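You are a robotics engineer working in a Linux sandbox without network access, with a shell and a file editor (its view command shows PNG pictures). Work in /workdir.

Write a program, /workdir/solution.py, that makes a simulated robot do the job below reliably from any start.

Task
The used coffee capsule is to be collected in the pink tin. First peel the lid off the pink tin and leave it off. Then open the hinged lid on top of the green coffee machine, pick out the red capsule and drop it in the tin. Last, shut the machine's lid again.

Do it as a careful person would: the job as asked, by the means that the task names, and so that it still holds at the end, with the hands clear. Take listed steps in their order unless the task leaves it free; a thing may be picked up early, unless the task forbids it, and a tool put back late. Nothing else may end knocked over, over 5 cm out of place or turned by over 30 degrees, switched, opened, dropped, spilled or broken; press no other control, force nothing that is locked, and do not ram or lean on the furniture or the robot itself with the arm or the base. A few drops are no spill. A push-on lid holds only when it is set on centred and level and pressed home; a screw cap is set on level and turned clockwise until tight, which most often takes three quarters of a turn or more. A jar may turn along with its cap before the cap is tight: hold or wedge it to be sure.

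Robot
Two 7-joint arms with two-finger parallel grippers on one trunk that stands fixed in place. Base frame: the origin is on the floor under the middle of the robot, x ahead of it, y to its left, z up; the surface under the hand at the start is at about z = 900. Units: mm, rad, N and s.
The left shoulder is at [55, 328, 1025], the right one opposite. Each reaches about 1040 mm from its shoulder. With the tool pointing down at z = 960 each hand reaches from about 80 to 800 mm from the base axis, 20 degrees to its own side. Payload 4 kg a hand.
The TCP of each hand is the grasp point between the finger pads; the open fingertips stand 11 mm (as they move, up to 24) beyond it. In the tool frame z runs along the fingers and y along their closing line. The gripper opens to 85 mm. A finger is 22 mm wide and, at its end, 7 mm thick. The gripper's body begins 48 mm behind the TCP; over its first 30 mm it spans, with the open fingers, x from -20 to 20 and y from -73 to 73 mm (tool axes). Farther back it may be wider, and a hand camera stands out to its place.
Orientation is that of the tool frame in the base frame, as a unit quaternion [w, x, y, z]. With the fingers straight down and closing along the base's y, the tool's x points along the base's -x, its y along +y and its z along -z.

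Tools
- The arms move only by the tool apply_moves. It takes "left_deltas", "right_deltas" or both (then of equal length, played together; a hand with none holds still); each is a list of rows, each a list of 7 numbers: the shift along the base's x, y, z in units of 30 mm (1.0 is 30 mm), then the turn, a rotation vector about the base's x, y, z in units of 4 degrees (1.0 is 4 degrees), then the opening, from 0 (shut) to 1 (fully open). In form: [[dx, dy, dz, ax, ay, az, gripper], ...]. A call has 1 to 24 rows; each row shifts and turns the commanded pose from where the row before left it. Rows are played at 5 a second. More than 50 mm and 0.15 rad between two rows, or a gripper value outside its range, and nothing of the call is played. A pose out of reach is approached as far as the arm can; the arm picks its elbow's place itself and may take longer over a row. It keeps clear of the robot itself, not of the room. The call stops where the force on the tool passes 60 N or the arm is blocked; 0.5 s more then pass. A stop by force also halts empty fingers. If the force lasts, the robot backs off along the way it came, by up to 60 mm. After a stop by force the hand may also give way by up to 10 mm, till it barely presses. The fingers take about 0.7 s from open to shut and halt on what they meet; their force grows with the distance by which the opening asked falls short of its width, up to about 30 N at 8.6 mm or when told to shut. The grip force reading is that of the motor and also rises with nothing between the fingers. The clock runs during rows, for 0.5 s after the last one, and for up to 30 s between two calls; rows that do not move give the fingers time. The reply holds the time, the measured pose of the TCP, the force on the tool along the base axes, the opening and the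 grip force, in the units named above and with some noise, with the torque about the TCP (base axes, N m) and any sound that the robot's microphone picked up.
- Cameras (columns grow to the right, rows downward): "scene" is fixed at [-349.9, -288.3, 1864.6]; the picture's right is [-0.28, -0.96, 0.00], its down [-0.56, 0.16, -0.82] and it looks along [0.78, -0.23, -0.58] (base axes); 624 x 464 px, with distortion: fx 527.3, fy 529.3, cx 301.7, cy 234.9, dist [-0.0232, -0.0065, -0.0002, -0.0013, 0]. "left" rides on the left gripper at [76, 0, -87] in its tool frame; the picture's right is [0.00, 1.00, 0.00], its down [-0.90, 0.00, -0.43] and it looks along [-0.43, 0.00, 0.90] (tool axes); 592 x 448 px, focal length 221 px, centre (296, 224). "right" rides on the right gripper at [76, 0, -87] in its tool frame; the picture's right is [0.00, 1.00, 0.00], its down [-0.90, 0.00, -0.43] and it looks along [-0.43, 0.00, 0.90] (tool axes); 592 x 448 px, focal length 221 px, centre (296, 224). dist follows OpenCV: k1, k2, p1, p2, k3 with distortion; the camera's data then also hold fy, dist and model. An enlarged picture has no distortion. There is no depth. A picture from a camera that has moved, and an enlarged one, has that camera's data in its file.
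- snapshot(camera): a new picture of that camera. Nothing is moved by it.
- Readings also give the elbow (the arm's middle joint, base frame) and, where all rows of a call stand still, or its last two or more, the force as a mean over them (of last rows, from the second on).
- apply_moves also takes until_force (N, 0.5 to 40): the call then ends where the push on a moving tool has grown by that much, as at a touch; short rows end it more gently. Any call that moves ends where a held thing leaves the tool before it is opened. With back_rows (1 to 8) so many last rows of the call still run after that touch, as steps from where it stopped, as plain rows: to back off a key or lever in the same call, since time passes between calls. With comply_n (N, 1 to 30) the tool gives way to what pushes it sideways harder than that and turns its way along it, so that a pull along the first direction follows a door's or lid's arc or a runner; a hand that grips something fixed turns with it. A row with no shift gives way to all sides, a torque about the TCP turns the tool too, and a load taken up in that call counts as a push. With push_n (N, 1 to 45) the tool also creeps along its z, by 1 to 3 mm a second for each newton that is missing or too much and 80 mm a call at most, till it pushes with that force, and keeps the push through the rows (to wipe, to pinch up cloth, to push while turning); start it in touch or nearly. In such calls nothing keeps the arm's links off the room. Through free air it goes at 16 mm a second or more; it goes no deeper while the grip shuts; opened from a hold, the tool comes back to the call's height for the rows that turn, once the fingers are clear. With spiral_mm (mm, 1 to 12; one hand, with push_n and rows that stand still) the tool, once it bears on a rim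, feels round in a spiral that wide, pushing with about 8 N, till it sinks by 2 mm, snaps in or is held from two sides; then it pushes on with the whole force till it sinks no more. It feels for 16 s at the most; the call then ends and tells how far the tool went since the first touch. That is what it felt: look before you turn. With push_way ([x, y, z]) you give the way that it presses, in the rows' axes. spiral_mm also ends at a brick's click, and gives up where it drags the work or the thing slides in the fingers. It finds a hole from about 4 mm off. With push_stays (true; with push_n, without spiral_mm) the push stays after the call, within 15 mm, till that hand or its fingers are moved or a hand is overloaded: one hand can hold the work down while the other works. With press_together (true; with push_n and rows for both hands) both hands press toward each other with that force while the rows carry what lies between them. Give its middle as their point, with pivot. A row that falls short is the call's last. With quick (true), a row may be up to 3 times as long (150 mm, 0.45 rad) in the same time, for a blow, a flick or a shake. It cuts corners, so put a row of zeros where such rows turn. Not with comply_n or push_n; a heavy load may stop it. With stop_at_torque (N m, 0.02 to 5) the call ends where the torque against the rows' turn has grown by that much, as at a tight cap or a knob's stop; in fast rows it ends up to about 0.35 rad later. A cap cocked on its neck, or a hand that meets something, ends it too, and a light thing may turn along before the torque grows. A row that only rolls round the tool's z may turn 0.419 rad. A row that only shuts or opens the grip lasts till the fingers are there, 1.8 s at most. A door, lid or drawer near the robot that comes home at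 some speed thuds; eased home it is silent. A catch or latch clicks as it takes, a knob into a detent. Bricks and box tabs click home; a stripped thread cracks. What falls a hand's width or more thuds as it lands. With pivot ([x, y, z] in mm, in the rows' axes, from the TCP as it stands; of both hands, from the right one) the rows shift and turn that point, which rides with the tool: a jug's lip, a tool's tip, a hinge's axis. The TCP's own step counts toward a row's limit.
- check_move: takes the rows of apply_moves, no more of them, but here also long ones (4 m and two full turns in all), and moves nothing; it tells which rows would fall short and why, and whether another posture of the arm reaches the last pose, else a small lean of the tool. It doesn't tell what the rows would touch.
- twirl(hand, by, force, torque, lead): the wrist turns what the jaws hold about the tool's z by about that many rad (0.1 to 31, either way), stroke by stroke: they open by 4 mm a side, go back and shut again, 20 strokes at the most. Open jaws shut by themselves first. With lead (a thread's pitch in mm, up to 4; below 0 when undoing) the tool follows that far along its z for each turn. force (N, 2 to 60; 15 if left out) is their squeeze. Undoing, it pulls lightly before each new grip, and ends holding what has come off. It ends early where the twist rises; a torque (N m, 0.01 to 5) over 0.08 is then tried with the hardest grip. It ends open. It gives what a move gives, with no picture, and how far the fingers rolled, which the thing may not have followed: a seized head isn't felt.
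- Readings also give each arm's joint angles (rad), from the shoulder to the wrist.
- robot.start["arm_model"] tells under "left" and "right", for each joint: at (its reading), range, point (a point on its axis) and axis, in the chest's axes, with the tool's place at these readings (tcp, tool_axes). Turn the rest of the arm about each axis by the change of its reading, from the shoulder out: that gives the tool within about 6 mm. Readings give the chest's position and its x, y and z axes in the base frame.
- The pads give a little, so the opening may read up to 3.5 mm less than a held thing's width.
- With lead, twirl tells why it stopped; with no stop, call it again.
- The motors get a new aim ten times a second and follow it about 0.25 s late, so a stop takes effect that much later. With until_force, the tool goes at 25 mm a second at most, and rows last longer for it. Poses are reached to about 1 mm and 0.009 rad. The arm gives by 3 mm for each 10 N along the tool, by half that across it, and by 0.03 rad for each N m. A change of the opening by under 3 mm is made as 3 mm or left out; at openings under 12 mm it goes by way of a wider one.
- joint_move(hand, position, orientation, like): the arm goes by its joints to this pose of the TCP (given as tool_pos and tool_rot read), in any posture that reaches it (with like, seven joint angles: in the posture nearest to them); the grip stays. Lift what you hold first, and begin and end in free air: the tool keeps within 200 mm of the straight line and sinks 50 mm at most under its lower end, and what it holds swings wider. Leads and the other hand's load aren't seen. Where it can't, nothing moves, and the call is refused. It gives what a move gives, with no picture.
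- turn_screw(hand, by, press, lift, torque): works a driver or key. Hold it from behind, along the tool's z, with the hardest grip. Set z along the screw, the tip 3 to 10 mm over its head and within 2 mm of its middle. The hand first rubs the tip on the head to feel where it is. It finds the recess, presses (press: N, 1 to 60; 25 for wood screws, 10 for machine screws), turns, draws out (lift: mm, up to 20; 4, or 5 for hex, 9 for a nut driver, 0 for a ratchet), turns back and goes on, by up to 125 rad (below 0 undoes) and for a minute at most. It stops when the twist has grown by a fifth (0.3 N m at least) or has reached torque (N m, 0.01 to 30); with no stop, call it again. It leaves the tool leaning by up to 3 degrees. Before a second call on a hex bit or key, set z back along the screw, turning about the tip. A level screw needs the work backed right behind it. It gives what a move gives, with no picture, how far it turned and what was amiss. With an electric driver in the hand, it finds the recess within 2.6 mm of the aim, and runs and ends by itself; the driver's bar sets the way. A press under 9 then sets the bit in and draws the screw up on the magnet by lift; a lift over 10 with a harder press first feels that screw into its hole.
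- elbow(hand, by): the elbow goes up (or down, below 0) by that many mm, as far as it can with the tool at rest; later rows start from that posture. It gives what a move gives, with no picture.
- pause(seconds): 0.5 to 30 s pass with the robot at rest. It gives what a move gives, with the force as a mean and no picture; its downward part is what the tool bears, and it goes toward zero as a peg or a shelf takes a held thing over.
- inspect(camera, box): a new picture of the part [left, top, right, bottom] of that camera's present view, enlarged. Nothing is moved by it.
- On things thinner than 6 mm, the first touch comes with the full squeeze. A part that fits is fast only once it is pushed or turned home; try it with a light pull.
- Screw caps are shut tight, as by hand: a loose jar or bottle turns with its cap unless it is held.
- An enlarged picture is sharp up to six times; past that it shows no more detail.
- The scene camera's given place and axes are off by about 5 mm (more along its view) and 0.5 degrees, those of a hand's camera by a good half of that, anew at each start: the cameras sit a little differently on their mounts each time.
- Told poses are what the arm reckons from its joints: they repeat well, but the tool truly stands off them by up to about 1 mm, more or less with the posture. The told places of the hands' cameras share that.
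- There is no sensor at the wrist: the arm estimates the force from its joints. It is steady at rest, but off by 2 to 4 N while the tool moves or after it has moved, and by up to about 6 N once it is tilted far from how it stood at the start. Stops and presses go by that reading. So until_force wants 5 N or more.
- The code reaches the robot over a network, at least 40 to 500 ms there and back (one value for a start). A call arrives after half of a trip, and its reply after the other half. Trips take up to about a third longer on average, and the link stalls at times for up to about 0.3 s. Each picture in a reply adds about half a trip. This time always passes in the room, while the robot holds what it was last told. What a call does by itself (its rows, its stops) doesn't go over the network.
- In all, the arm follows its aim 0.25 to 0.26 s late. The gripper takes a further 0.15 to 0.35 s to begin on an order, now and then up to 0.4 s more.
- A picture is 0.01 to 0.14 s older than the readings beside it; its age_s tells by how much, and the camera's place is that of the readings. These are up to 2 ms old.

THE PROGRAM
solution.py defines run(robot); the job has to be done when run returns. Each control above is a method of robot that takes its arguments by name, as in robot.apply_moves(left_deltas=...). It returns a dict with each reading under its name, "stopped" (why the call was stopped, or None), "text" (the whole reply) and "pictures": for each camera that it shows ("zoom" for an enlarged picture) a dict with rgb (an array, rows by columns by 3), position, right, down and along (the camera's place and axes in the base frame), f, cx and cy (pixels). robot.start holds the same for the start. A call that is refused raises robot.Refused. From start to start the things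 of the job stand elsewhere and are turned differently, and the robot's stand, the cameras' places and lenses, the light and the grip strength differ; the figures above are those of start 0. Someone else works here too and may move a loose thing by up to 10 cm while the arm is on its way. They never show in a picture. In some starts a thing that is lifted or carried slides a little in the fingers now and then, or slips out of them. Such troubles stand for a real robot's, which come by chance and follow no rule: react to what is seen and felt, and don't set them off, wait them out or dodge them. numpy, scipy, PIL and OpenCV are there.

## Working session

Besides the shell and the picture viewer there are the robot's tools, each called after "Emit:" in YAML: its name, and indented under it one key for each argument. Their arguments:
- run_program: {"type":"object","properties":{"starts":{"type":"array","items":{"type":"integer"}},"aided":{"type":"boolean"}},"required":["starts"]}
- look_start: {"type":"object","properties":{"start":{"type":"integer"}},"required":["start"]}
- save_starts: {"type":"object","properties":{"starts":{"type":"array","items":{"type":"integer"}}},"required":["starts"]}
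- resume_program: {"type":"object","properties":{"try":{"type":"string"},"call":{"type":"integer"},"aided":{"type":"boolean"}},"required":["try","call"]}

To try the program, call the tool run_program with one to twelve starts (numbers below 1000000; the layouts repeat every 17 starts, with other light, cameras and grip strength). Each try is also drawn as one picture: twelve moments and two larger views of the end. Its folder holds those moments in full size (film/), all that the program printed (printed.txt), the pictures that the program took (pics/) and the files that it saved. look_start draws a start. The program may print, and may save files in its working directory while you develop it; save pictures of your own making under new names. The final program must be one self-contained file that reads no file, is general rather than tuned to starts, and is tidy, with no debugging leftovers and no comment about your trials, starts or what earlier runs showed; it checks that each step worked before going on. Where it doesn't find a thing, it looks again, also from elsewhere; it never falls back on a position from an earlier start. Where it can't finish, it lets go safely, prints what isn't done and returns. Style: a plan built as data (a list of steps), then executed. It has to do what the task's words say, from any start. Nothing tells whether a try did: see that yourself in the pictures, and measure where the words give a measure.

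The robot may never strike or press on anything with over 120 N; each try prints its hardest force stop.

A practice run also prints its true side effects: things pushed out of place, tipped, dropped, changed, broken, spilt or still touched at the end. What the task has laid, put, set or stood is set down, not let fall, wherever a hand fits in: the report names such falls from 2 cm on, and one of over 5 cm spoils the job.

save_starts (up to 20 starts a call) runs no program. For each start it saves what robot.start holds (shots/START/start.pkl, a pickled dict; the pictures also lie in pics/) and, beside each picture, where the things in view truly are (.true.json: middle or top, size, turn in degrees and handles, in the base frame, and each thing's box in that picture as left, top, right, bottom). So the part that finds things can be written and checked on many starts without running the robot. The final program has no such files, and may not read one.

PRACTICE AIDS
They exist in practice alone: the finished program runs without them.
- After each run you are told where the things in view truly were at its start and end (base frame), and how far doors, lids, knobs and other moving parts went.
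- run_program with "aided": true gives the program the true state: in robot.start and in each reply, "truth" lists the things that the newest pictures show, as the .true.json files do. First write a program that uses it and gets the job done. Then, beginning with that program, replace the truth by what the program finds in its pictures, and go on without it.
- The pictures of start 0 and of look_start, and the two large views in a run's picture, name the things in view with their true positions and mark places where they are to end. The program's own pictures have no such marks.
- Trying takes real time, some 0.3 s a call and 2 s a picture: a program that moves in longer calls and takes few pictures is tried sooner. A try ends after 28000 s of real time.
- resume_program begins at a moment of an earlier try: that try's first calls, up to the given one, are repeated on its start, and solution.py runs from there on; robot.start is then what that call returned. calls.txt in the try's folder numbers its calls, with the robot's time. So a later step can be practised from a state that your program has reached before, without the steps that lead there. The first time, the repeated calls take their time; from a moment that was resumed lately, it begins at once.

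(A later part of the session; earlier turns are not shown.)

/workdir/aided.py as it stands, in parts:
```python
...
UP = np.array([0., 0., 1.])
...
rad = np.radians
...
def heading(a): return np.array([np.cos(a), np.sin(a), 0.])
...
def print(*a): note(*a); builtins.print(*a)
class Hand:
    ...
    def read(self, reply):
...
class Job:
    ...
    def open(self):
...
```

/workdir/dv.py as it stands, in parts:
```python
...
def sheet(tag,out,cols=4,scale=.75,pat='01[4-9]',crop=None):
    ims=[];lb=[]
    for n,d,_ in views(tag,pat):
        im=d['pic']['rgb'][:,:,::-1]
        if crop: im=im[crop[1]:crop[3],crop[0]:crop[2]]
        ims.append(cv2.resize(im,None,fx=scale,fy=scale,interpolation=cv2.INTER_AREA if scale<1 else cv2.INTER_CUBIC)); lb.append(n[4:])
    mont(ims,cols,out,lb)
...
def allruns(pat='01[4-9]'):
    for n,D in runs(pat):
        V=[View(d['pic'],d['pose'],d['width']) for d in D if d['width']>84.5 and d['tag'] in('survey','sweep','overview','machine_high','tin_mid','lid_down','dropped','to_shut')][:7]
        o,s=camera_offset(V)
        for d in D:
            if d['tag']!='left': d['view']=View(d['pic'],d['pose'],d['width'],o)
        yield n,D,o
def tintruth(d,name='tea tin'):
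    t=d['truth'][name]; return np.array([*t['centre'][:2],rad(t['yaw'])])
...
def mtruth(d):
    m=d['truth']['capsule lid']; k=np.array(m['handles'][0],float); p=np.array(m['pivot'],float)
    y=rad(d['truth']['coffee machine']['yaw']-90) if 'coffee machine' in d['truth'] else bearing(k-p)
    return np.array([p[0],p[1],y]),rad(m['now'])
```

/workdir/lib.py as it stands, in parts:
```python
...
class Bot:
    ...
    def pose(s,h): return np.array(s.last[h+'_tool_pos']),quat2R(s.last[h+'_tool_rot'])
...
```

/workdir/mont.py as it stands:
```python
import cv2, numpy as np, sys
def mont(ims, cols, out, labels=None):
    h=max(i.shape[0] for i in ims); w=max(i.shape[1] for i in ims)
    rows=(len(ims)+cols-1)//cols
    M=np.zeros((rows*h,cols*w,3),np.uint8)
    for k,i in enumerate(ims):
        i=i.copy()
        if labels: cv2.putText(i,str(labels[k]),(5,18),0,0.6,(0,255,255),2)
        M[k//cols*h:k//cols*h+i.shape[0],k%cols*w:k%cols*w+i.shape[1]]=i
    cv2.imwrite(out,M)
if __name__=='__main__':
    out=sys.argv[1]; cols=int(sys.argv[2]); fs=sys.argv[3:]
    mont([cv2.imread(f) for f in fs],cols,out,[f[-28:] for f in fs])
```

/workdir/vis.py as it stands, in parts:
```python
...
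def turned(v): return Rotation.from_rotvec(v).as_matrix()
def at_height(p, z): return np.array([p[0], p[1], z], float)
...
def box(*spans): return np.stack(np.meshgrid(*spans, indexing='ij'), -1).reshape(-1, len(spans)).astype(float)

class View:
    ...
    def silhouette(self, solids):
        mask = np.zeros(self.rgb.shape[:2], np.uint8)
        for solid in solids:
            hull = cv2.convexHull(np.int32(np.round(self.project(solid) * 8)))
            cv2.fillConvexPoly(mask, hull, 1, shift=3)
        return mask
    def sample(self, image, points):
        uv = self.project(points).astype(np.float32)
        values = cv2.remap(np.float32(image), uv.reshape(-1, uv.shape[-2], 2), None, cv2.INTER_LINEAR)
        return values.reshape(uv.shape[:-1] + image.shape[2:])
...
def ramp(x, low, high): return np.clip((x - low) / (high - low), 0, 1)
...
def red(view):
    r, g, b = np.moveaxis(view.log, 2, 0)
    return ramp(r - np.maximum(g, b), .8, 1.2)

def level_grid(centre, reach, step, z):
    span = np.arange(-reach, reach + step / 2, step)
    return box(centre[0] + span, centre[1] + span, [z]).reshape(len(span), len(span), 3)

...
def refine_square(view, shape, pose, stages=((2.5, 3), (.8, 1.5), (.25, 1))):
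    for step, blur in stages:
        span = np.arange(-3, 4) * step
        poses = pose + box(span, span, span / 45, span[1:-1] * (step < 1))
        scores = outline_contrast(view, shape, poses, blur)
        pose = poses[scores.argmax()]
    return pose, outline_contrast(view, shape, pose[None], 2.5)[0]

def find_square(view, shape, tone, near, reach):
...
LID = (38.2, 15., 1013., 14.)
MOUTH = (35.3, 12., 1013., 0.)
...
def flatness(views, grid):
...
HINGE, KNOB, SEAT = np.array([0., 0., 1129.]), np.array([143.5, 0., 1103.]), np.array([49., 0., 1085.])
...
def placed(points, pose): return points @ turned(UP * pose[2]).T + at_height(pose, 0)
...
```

```bash
cd /workdir && cat > t12.py <<'E'
from dv import *
S=np.array([55,-328,0.]); ims=[];lb=[]
for n,D,o in allruns('016'):
    V=[d['view'] for d in D if d['tag']=='sweep']; T=[d for d in D if d['tag']=='sweep'][-1]['truth']
    G=level_grid(S,750,3,900); F=flatness(V,G)
    bare=(F>.6)|(np.linalg.norm(G[...,:2]-T['tea tin']['centre'][:2],axis=2)<70)
    cl=cv2.distanceTransform(np.uint8(bare),cv2.DIST_L2,5)*3
    im=np.dstack([bare*90,bare*90+(cl>55)*60+(cl>70)*100,bare*90]).astype(np.uint8)
    px=lambda p:(int((p[1]-G[0,0,1])/3),int((p[0]-G[0,0,0])/3))
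    for k,t in T.items():
        if 'centre' in t and t['centre'][2]<1100 and t['centre'][2]>895: cv2.circle(im,px(t['centre']),3,(0,0,255) if k!='tea tin' else (255,0,255),-1)
    cv2.circle(im,px(S),4,(255,255,0),-1); cv2.circle(im,px(S),143,(255,255,0),1)
    ims.append(im[::-1,::-1][:330,130:].copy()); lb.append(n[4:])
mont(ims,4,'v/a.png',lb)
E
python t12.py
cat > t13.py <<'E'
from dv import *
res={}
for n,D,o in allruns('01[56]'):
    for d in D:
        if d['tag'] not in('tin_mid','tin_close','open_held','after_peel','open_mid','open_close','dropped','lid_down','machine_high','held'): continue
        v=d['view']; t=tintruth(d)
        near=t if d['tag'] not in('lid_down','machine_high','held') else v.pose[0]
        for name,shape,tone in(('lid',LID,pink),('mouth',MOUTH,steel)):
            p,s,f=find_square(v,shape,tone,near,150 if 'close' not in d['tag'] else 40)
            e=999 if p is None else np.linalg.norm(p[:2]-t[:2])
            res.setdefault((d['tag'],name),[]).append((e,s,f,0 if p is None else p[3]))
for k,r in res.items():
    r=np.array(r); ok=r[:,0]<8
    print(k,len(r),'hits',ok.sum(),'min s,f',r[ok,1:3].min(0) if ok.any() else '','max',r[ok,1:3].max(0) if ok.any() else '','maxerr',r[ok,0].max().round(1) if ok.any() else '','| misses',np.round(r[~ok][:,1:3],2).tolist())
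E
time python t13.py
```

```text
('tin_mid', 'lid') 17 hits 17 min s,f [0.79 0.97] max [0.9 1. ] maxerr 3.4 | misses []
('tin_mid', 'mouth') 17 hits 0 min s,f  max  maxerr  | misses [[0.47, 0.38], [0.49, 0.43], [0.52, 0.39], [0.59, 0.41], [0.53, 0.66], [0.57, 0.3], [0.55, 0.74], [0.34, 0.2], [0.62, 0.31], [0.56, 0.42], [0.56, 0.45], [0.54, 0.32], [0.57, 0.26], [0.57, 0.37], [0.35, 0.41], [0.62, 0.83], [0.5, 0.58]]
('tin_close', 'lid') 17 hits 17 min s,f [0.75 0.78] max [0.87 1.  ] maxerr 4.2 | misses []
('tin_close', 'mouth') 17 hits 0 min s,f  max  maxerr  | misses [[0.3, 0.2], [0.55, 0.23], [0.0, 0.0], [0.4, 0.24], [0.43, 0.2], [0.43, 0.45], [0.0, 0.0], [0.48, 0.25], [0.39, 0.28], [0.59, 0.23], [0.0, 0.0], [0.62, 0.79], [0.39, 0.22], [0.48, 0.2], [0.0, 0.0], [0.0, 0.0], [0.4, 0.3]]
('lid_down', 'lid') 16 hits 1 min s,f [0.64 0.33] max [0.64 0.33] maxerr 2.5 | misses [[0.33, 0.4], [0.58, 0.33], [0.39, 0.56], [0.44, 0.59], [0.46, 0.36], [0.4, 0.38], [0.44, 0.37], [0.42, 0.38], [0.38, 0.42], [0.44, 0.4], [0.56, 0.24], [0.48, 0.32], [0.39, 0.32], [0.42, 0.43], [0.47, 0.38]]
('lid_down', 'mouth') 16 hits 6 min s,f [0.69 0.64] max [0.87 0.86] maxerr 2.4 | misses [[0.64, 0.94], [0.58, 0.94], [0.55, 0.96], [0.57, 0.54], [0.58, 0.84], [0.56, 0.82], [0.58, 0.9], [0.47, 0.57], [0.55, 0.88], [0.55, 0.71]]
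('after_peel', 'lid') 16 hits 0 min s,f  max  maxerr  | misses [[0.33, 0.63], [0.37, 0.35], [0.38, 0.78], [0.49, 0.31], [0.43, 0.27], [0.43, 0.46], [0.47, 0.36], [0.43, 0.58], [0.38, 0.67], [0.42, 0.45], [0.44, 0.21], [0.31, 0.23], [0.43, 0.46], [0.44, 0.46], [0.45, 0.49], [0.36, 0.49]]
('after_peel', 'mouth') 16 hits 16 min s,f [0.75 0.44] max [0.95 0.89] maxerr 2.0 | misses []
('machine_high', 'lid') 16 hits 0 min s,f  max  maxerr  | misses [[0.0, 0.0], [0.4, 0.22], [0.0, 0.0], [0.0, 0.0], [0.42, 0.53], [0.42, 0.22], [0.0, 0.0], [0.41, 0.26], [0.0, 0.0], [0.51, 0.67], [0.0, 0.0], [0.48, 0.56], [0.49, 0.26], [0.54, 0.21], [0.43, 0.7], [0.45, 0.25]]
('machine_high', 'mouth') 16 hits 0 min s,f  max  maxerr  | misses [[0.7, 0.91], [0.72, 0.85], [0.65, 0.98], [0.71, 0.9], [0.67, 0.98], [0.65, 0.91], [0.56, 0.98], [0.65, 0.99], [0.71, 0.92], [0.72, 0.94], [0.69, 0.94], [0.68, 0.96], [0.69, 0.87], [0.64, 0.97], [0.7, 0.98], [0.66, 0.98]]
('held', 'lid') 16 hits 0 min s,f  max  maxerr  | misses [[0, 0], [0, 0], [0, 0], [0, 0], [0, 0], [0, 0], [0, 0], [0, 0], [0, 0], [0, 0], [0, 0], [0, 0], [0, 0], [0, 0], [0, 0], [0, 0]]
('held', 'mouth') 16 hits 0 min s,f  max  maxerr  | misses [[0.58, 0.55], [0.4, 1.0], [0.38, 0.99], [0.35, 1.0], [0.58, 0.55], [0.51, 0.61], [0.41, 1.0], [0.53, 0.51], [0.42, 1.0], [0.41, 0.99], [0.41, 1.0], [0.5, 0.53], [0.36, 0.97], [0.38, 0.99], [0.39, 0.99], [0.36, 1.0]]
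('open_mid', 'lid') 16 hits 1 min s,f [0.77 0.21] max [0.77 0.21] maxerr 1.7 | misses [[0.38, 0.38], [0.44, 0.22], [0.47, 0.51], [0.42, 0.3], [0.43, 0.44], [0.47, 0.22], [0.44, 0.52], [0.4, 0.66], [0.42, 0.48], [0.0, 0.0], [0.3, 0.2], [0.38, 0.47], [0.45, 0.4], [0.44, 0.41], [0.37, 0.46]]
('open_mid', 'mouth') 16 hits 16 min s,f [0.77 0.4 ] max [0.95 0.93] maxerr 5.4 | misses []
('open_close', 'lid') 16 hits 12 min s,f [0.63 0.21] max [0.79 0.31] maxerr 6.9 | misses [[0.64, 0.27], [0.7, 0.24], [0.0, 0.0], [0.0, 0.0]]
('open_close', 'mouth') 16 hits 13 min s,f [0.69 0.21] max [0.79 0.29] maxerr 2.1 | misses [[0.61, 0.27], [0.59, 0.4], [0.68, 0.47]]
('dropped', 'lid') 16 hits 0 min s,f  max  maxerr  | misses [[0.44, 0.35], [0.38, 0.44], [0.0, 0.0], [0.41, 0.22], [0.48, 0.35], [0.56, 0.4], [0.48, 0.29], [0.46, 0.48], [0.41, 0.65], [0.4, 0.43], [0.37, 0.24], [0.28, 0.23], [0.39, 0.46], [0.45, 0.52], [0.41, 0.5], [0.37, 0.5]]
('dropped', 'mouth') 16 hits 16 min s,f [0.86 0.49] max [0.95 0.83] maxerr 2.1 | misses []
('open_held', 'lid') 8 hits 0 min s,f  max  maxerr  | misses [[0.44, 0.34], [0.56, 0.35], [0.44, 0.22], [0.41, 0.32], [0.0, 0.0], [0.5, 0.3], [0.46, 0.27], [0.0, 0.0]]
('open_held', 'mouth') 8 hits 7 min s,f [0.86 0.4 ] max [0.93 0.74] maxerr 2.1 | misses [[0.66, 0.83]]
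real	1m33.757s
user	1m20.582s
sys	0m1.179s
```

View /workdir/v/a.png

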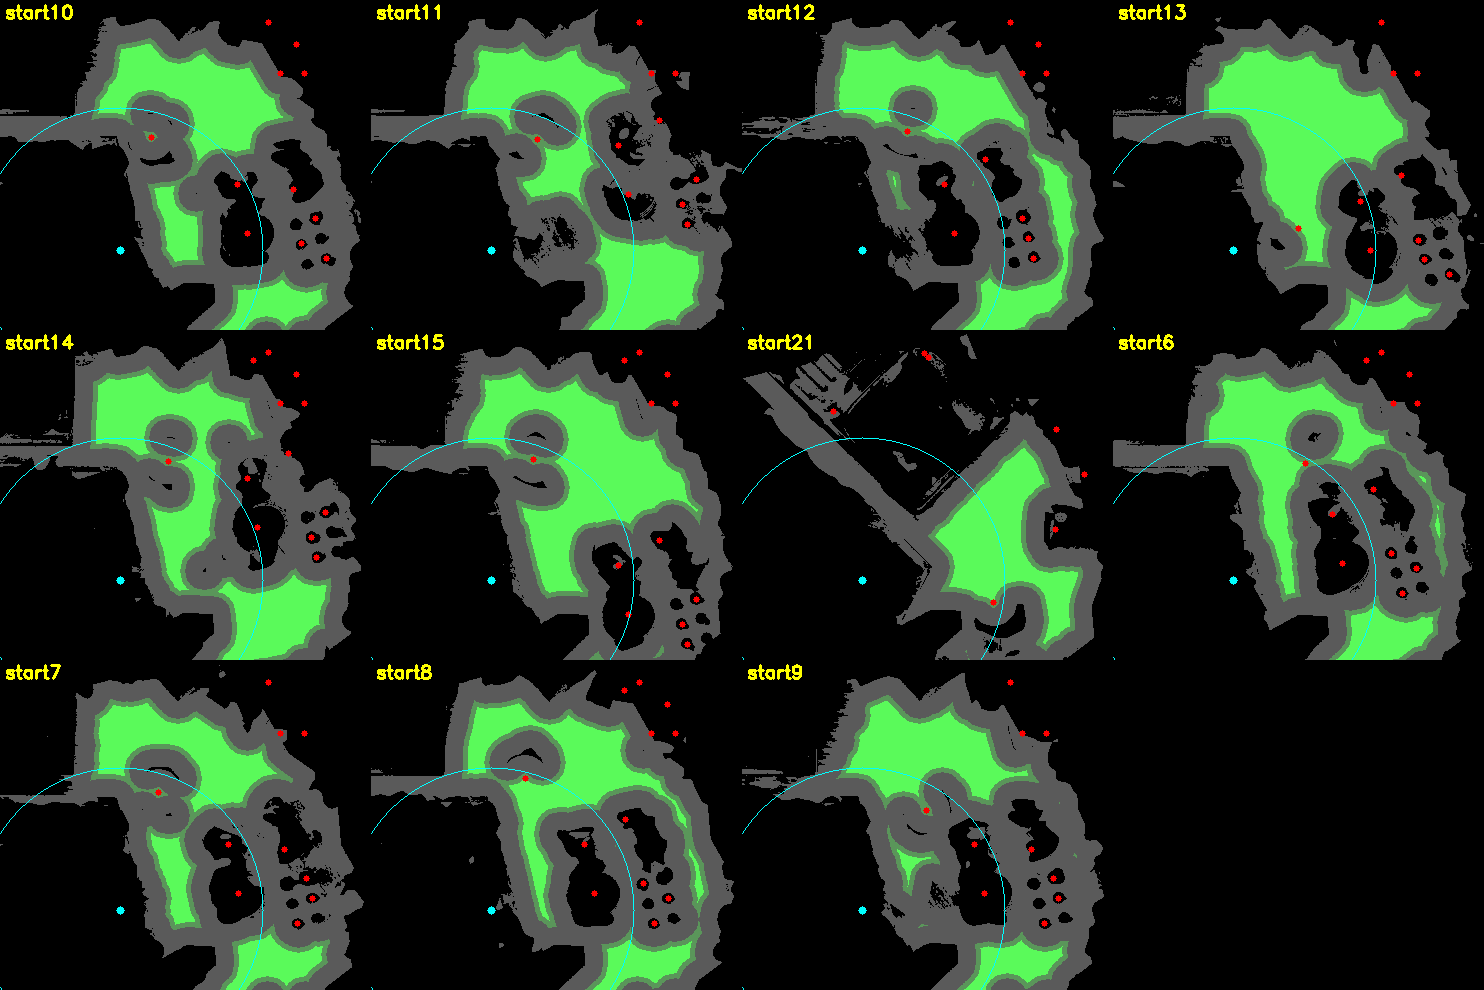

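```bash
cd /workdir && cat > t12.py <<'E'
from dv import *; import itertools
def flat(views, grid, tin):
    smooth = lambda a, s: cv2.GaussianBlur(a, (0, 0), s)
    layers = []; hidden=0
    for v in views:
        light = v.sample(v.log.mean(2), grid)
        grain = np.tanh((smooth(light, .8) - smooth(light, 3)) / .03)
        r, g, b = (v.sample(t, grid) for t in v.tint)
        hidden=hidden+v.sample(v.silhouette([tin]),grid)*v.sample(v.seen,grid)
        layers.append((grain, cv2.erode(v.sample(v.seen, grid), np.ones((7, 7))) > .99, b-r<.14))
    best = np.zeros(grid.shape[:2], np.float32); raw=best.copy()
    for (a, seen_a, wa), (b, seen_b, wb) in itertools.combinations(layers, 2):
        both = np.float32(seen_a & seen_b)
        match = smooth(a * b * both, 5) / np.sqrt(smooth(a * a * both, 5) * smooth(b * b * both, 5) + 1e-4)
        best = np.maximum(best, match * both * (wa | wb)); raw=np.maximum(raw,match*both)
    return best,raw,hidden/np.maximum(sum(l[1] for l in layers),1)
S=np.array([55,-328,0.]); ims=[];lb=[]
for n,D,o in allruns('016'):
    V=[d['view'] for d in D if d['tag']=='sweep']; T=[d for d in D if d['tag']=='sweep'][-1]['truth']
    c=np.array([*T['tea tin']['centre'][:2],0]); tin=np.array([c+58*heading(a)+UP*z for a in rad(np.arange(0,360,30)) for z in(900,1016)])
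    G=level_grid(S,750,3,900); F,raw,hid=flat(V,G,tin)
    bare=(F>.6)|(hid>.7)
    cl=cv2.distanceTransform(np.uint8(bare),cv2.DIST_L2,5)*3
    im=np.dstack([bare*90+((raw>.6)&~bare)*255,bare*90+(cl>55)*60+(cl>70)*100,bare*90]).astype(np.uint8)
    px=lambda p:(int((p[1]-G[0,0,1])/3),int((p[0]-G[0,0,0])/3))
    for k,t in T.items():
        if 'centre' in t and t['centre'][2]<1100 and t['centre'][2]>895: cv2.circle(im,px(t['centre']),3,(0,0,255) if k!='tea tin' else (255,0,255),-1)
    cv2.circle(im,px(S),4,(255,255,0),-1); cv2.circle(im,px(S),143,(255,255,0),1)
    ims.append(im[::-1,::-1][:330,130:].copy()); lb.append(n[4:])
    if n[4:]=='start11':
        rgb=np.nanmedian([np.where(v.sample(v.seen,G)[...,None]>.99,v.sample(v.rgb,G),np.nan) for v in V],0)
        ims.append(np.uint8(np.sqrt(np.nan_to_num(rgb)/255)*255)[::-1,::-1,::-1][:330,130:].copy()); lb.append('')
mont(ims,4,'v/a.png',lb)
E
python t12.py 2>&1 | grep -v -i warn
```

```text
  rgb=np.nanmedian([np.where(v.sample(v.seen,G)[...,None]>.99,v.sample(v.rgb,G),np.nan) for v in V],0)
```

View /workdir/v/a.png

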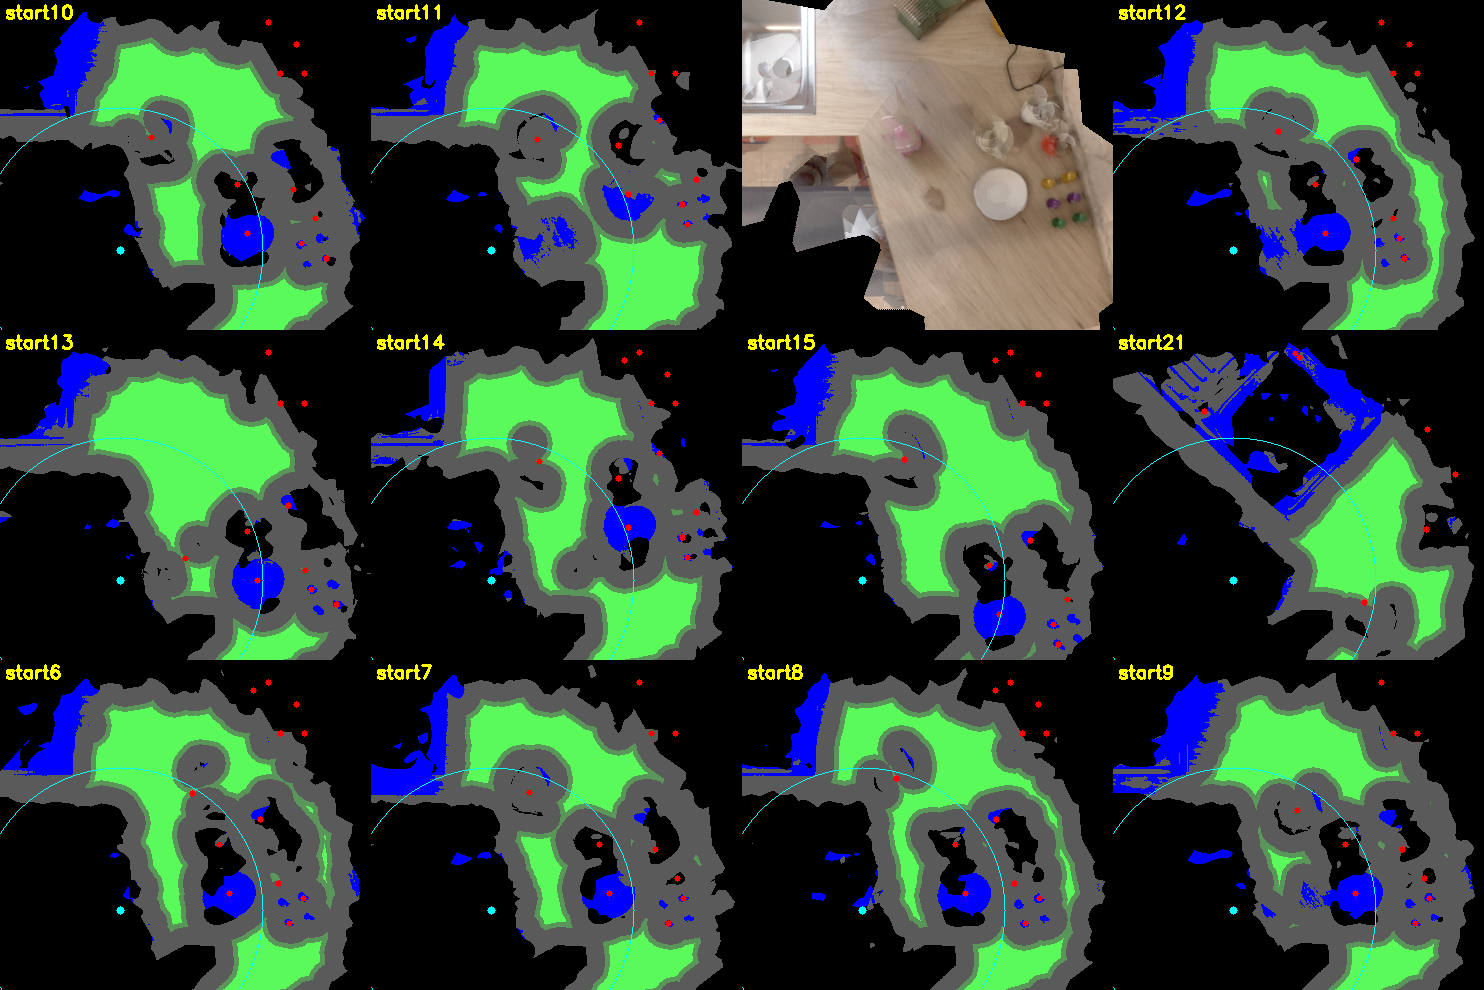

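```bash
cd /workdir && cat > t12.py <<'E'
from dv import *; import itertools
def flat(views, grid, tin):
    smooth = lambda a, s: cv2.GaussianBlur(a, (0, 0), s)
    layers = []; covered=False
    for v in views:
        colour = v.sample(v.log, grid); light=colour.mean(2)
        grain = np.tanh((smooth(light, .8) - smooth(light, 3)) / .03)
        hidden=v.silhouette([tin])
        covered=covered|(v.sample(hidden*v.seen,grid)>0)
        layers.append((grain, cv2.erode(v.sample(v.seen*(1-hidden), grid), np.ones((7, 7))) > .99, colour[...,2]-colour[...,0]))
    match=[];blue=[];shown=False
    for (a, seen_a, wa), (b, seen_b, wb) in itertools.combinations(layers, 2):
        both = np.float32(seen_a & seen_b); shown=shown|(seen_a&seen_b)
        match.append(both*smooth(a * b * both, 5) / np.sqrt(smooth(a * a * both, 5) * smooth(b * b * both, 5) + 1e-4))
        blue.append(smooth(np.minimum(wa,wb),1.5))
    fl=np.array(match)>.6; blue=np.array(blue)
    bare=(fl&(blue<np.median(blue[fl])+.17)).any(0)
    return bare|(cv2.dilate(np.uint8(covered),np.ones((7,7)))>0)&~shown,fl.any(0)
S=np.array([55,-328,0.]); ims=[];lb=[]
for n,D,o in allruns('016'):
    V=[d['view'] for d in D if d['tag']=='sweep']; T=[d for d in D if d['tag']=='sweep'][-1]['truth']
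    c=np.array([*T['tea tin']['centre'][:2],0]); tin=np.array([c+58*heading(a)+UP*z for a in rad(np.arange(0,360,30)) for z in(900,1016)])
    G=level_grid(S,750,3,900); bare,raw=flat(V,G,tin)
    cl=cv2.distanceTransform(np.uint8(bare),cv2.DIST_L2,5)*3
    im=np.dstack([bare*90+(raw&~bare)*255,bare*90+(cl>55)*60+(cl>70)*100,bare*90]).astype(np.uint8)
    px=lambda p:(int((p[1]-G[0,0,1])/3),int((p[0]-G[0,0,0])/3))
    for k,t in T.items():
        if 'centre' in t and t['centre'][2]<1100 and t['centre'][2]>895: cv2.circle(im,px(t['centre']),3,(0,0,255) if k!='tea tin' else (255,0,255),-1)
    cv2.circle(im,px(S),4,(255,255,0),-1); cv2.circle(im,px(S),143,(255,255,0),1)
    ims.append(im[::-1,::-1][:330,130:].copy()); lb.append(n[4:])
mont(ims,4,'v/a.png',lb)
E
time python t12.py 2>&1 | grep -v -i warn
```

```text
real	0m20.953s
user	0m17.513s
sys	0m1.294s
```

View /workdir/v/a.png

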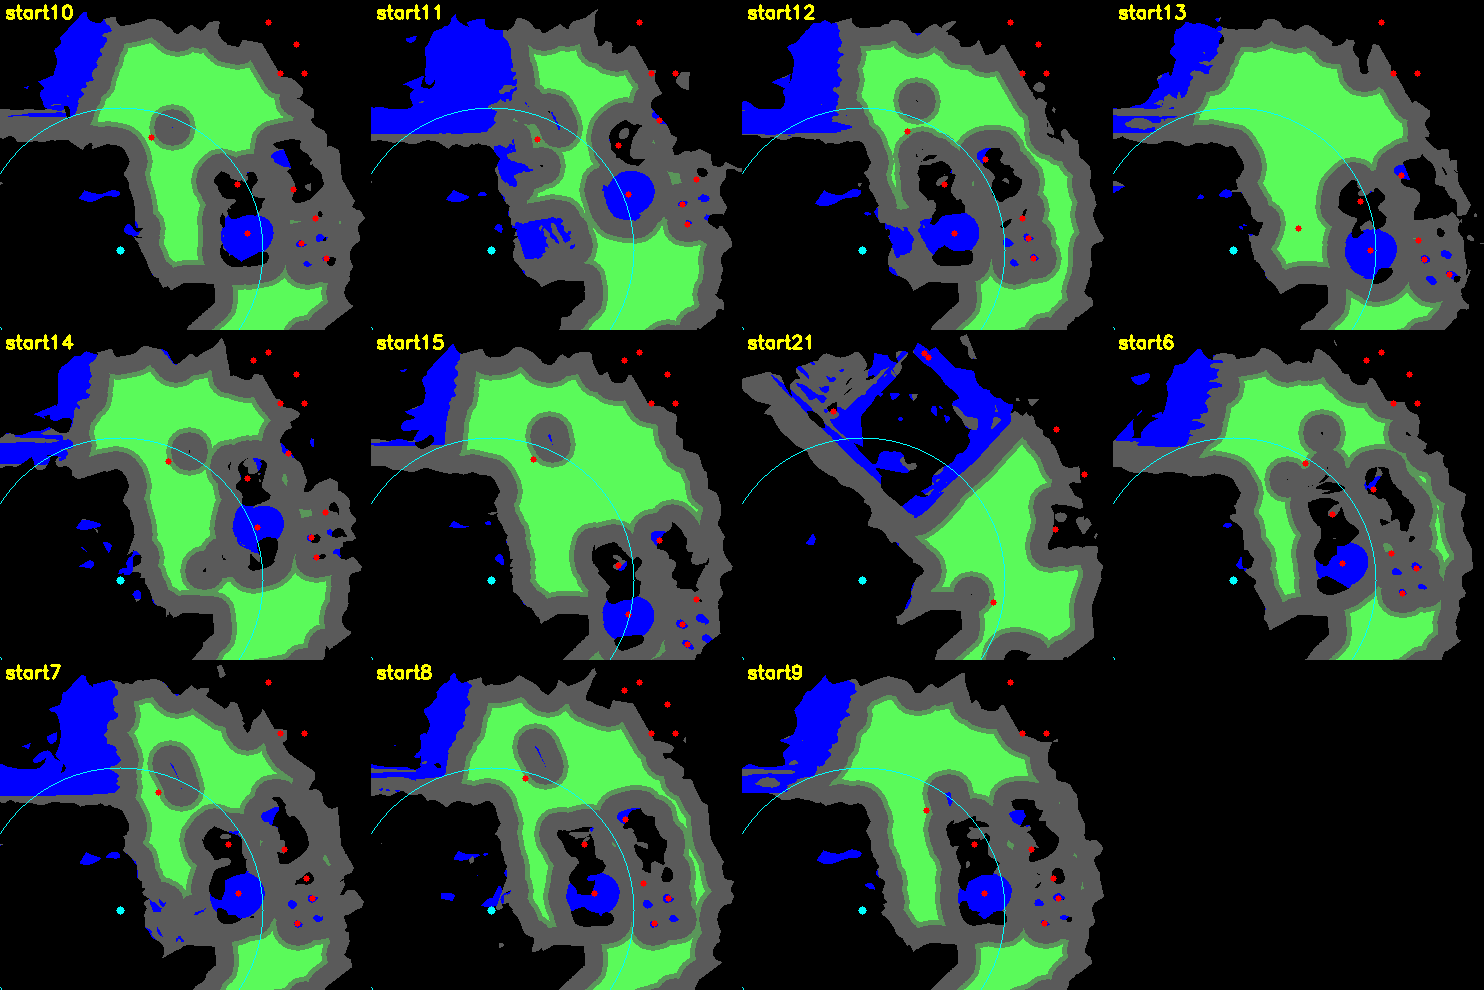

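```bash
cd /workdir && python - <<'E'
s=open('t12.py').read()
a=s.index('    match=[];blue=[]'); b=s.index('S=np.array')
s=s[:a]+'''    flat=blue=0;shown=False
    for (a, seen_a, wa), (b, seen_b, wb) in itertools.combinations(layers, 2):
        both = np.float32(seen_a & seen_b); shown=shown|(seen_a&seen_b)
        m=both*(smooth(a * b * both, 5) / np.sqrt(smooth(a * a * both, 5) * smooth(b * b * both, 5) + 1e-4)>.6)
        flat=flat+m; blue=blue+m*(wa+wb)/2
    blue=blue/np.maximum(flat,1); flat=np.float32(flat>0)
    odd=blue-smooth(blue,20)/np.maximum(smooth(flat,20),1e-3)>.09
    bare=np.uint8((flat>0)&~odd|covered&~shown)
    return cv2.morphologyEx(bare,cv2.MORPH_CLOSE,np.ones((5,5)))>0,flat>0
'''+s[b:]
open('t12.py','w').write(s)
E
time python t12.py 2>&1 | grep -v -i warn
```

```text
real	0m21.256s
user	0m17.754s
sys	0m1.310s
```

View /workdir/v/a.png

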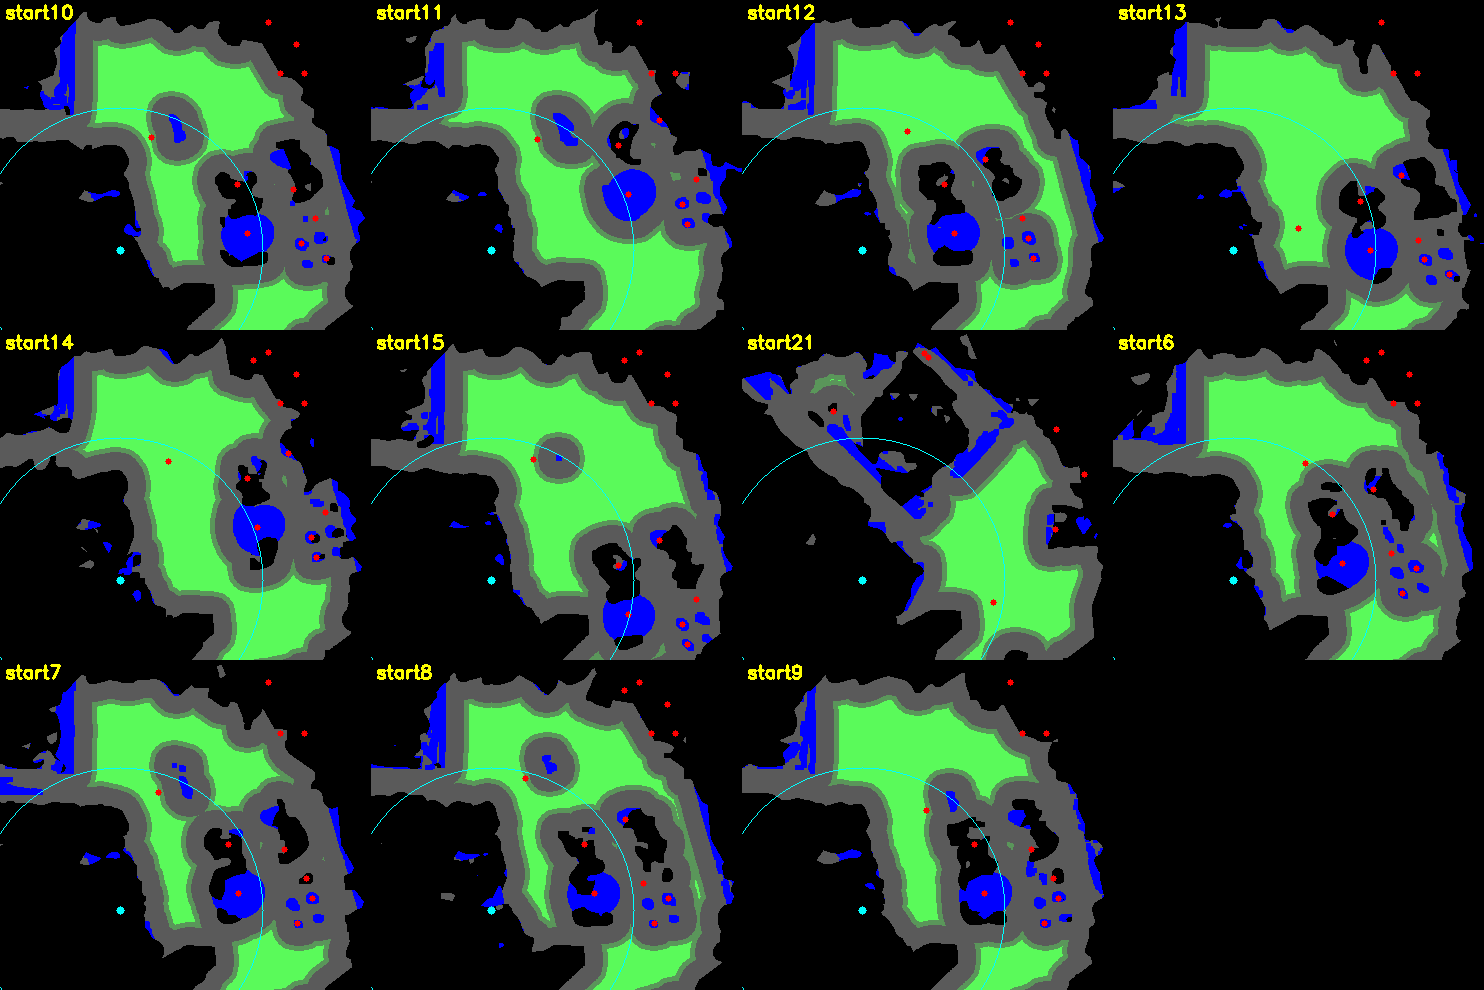

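```bash
cd /workdir && cat > t14.py <<'E'
from dv import *
import vis
def red2(view,a,b):
    r, g, bl = np.moveaxis(view.log, 2, 0)
    return ramp(r - np.maximum(g, bl), a, b)
for n,D,o in allruns('01[56]'):
    row=[]
    for d in D:
        v=d.get('view')
        if d['tag'] in('after_peel','dropped') and n>'016':
            t=tintruth(d); C=at_height(t,917); m=v.silhouette([C+box((-34,34),(-34,34),(-14,14))@turned(UP*t[2]).T])*v.silhouette([at_height(t,1013)+box((-34,34),(-34,34),(0,))@turned(UP*t[2]).T])
            row+=[(red2(v,a,b)*m).sum()*((C-v.eye)@v.axes[2]/v.focal)**2 for a,b in((.8,1.2),(1.1,1.4),(1.3,1.6))]
        if d['tag']=='open_close':
            t=tintruth(d); row+=[100*refine_square(v,MOUTH,np.array([*t,0]),((.8,1.5),))[1]]+[100*max(refine_square(v,MOUTH,np.array([*t,0])+[*(r*heading(a))[:2],0,0],((.8,1.5),))[1] for a in range(6)) for r in(20,50,90)]
    print(n[4:].ljust(8),np.round(row,0))
E
python t14.py; python -c "
from dv import *
sheet('dropped','v/a.png',6,1,'016',(176,20,416,300))"
```

```text
start0   [79. 61. 45. 39.]
start1   [73. 51. 51. 44.]
start2   [72. 62. 46. 60.]
start3   [79. 56. 50. 39.]
start4   []
start5   [75. 53. 45. 40.]
start10  [  0.   0.   0.  71.  56.  56.  37. 492. 404. 299.]
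start11  [272.  49.   0.  68.  68.  45.  41. 616. 342. 186.]
start12  [   0.    0.    0.   76.   63.   48.   41. 1111. 1037.  965.]
start13  [  0.   0.   0.  76.  56.  50.  41. 464. 298. 122.]
start14  [  0.   0.   0.  74.  57.  51.  44. 571. 456. 335.]
start15  [  0.   0.   0.  73.  62.  55.  37. 630. 339. 141.]
start21  [190.  75.  20.  71.  57.  43.  43. 709. 430. 263.]
start6   [319. 123.  41.  81.  53.  47.  44. 582. 390. 208.]
start7   [   0.    0.    0.   76.   65.   48.   39. 1038.  958.  884.]
start8   [  0.   0.   0.  76.  67.  51.  38. 632. 336. 170.]
start9   [  0.   0.   0.  74.  58.  46.  44. 490. 175.  78.]
```

View /workdir/v/a.png

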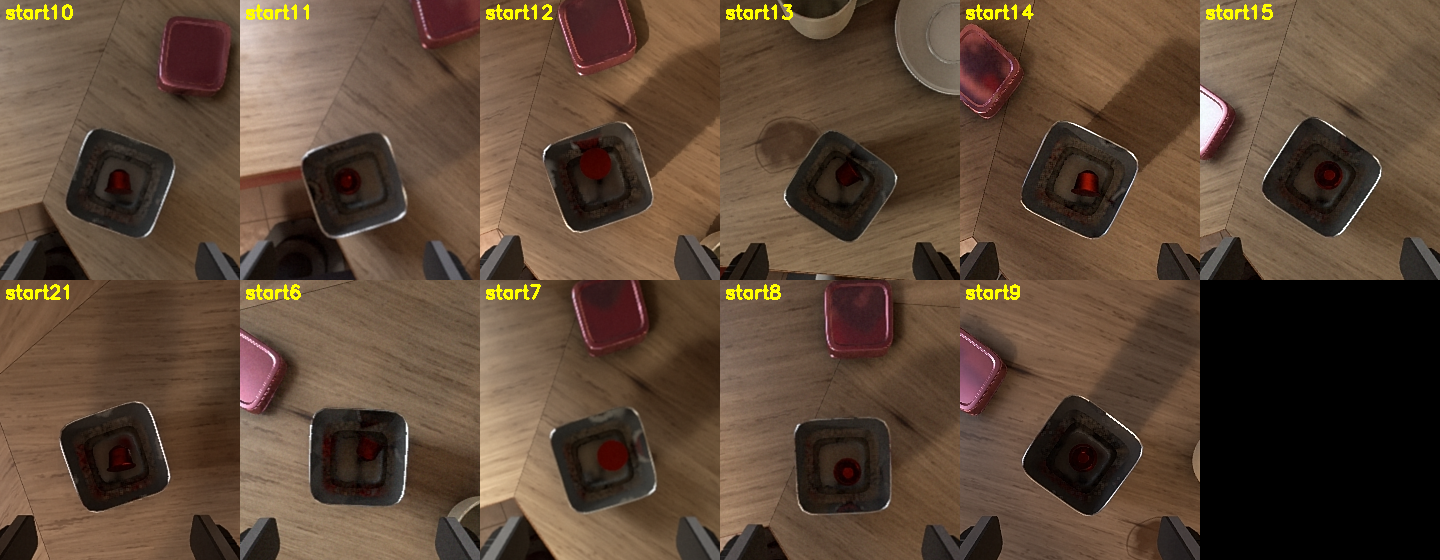

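```bash
cd /workdir && cat > t14.py <<'E'
from dv import *
def redness(view):
    r, g, bl = np.moveaxis(view.log, 2, 0)
    return r - np.maximum(g, bl)
for n,D,o in allruns('01[56]'):
    row=[]
    for d in D:
        v=d.get('view')
        if d['tag'] in('after_peel','dropped','open_mid'):
            t=tintruth(d); G=level_grid((0,0),34,2,915)@turned(UP*t[2]).T+at_height(t,0)
            R=v.sample(redness(v),G); 
            row+=[cv2.blur(R,(11,11))[8:-8,8:-8].max(),cv2.blur(v.sample(red(v),G),(11,11))[8:-8,8:-8].max()]
        if d['tag']=='capsule':
            t,a=mtruth(d); C=placed(SEAT,t); G=level_grid(C,34,2,1087); row+=[9,cv2.blur(v.sample(redness(v),G),(11,11))[8:-8,8:-8].max()]
        if d['tag']=='held':
            t,a=mtruth(d); C=placed(SEAT,t); G=level_grid(C,34,2,1087); row+=[cv2.blur(v.sample(redness(v),G),(11,11))[8:-8,8:-8].max(),9]
    print(n[4:].ljust(8),np.round(row,2))
E
python t14.py
```

```text
start0   [0.4  0.   9.   1.7  0.31 9.   0.87 0.32 1.61 1.  ]
start1   [0.53 0.03 9.   1.73 0.24 9.   0.54 0.01 1.5  0.96]
start2   [0.3  0.   9.   1.73 0.27 9.   0.4  0.   1.36 0.9 ]
start3   [0.36 0.   9.   1.71 0.33 9.   0.78 0.23 1.21 0.81]
start4   []
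start5   [0.57 0.03 9.   1.7  0.28 9.   0.61 0.07 1.92 1.  ]
start10  [0.16 0.   9.   1.63 0.23 9.   0.16 0.   1.45 0.9 ]
start11  [0.78 0.32 9.   1.72 0.27 9.   0.27 0.   1.38 0.92]
start12  [0.3  0.   9.   1.63 0.24 9.   0.3  0.   1.79 1.  ]
start13  [0.26 0.   9.   1.71 0.23 9.   0.28 0.   1.26 0.85]
start14  [0.28 0.   9.   1.71 0.25 9.   0.29 0.   1.48 0.94]
start15  [0.28 0.   9.   1.64 0.22 9.   0.29 0.   1.32 0.88]
start21  [0.75 0.25 9.   1.77 0.31 9.   1.05 0.53 1.44 0.96]
start6   [0.88 0.4  9.   1.64 0.23 9.   0.96 0.51 1.34 0.86]
start7   [0.24 0.   9.   1.72 0.21 9.   0.24 0.   1.78 1.  ]
start8   [0.28 0.   9.   1.74 0.22 9.   0.29 0.   1.34 0.87]
start9   [0.38 0.   9.   1.75 0.3  9.   0.51 0.06 1.18 0.76]
```

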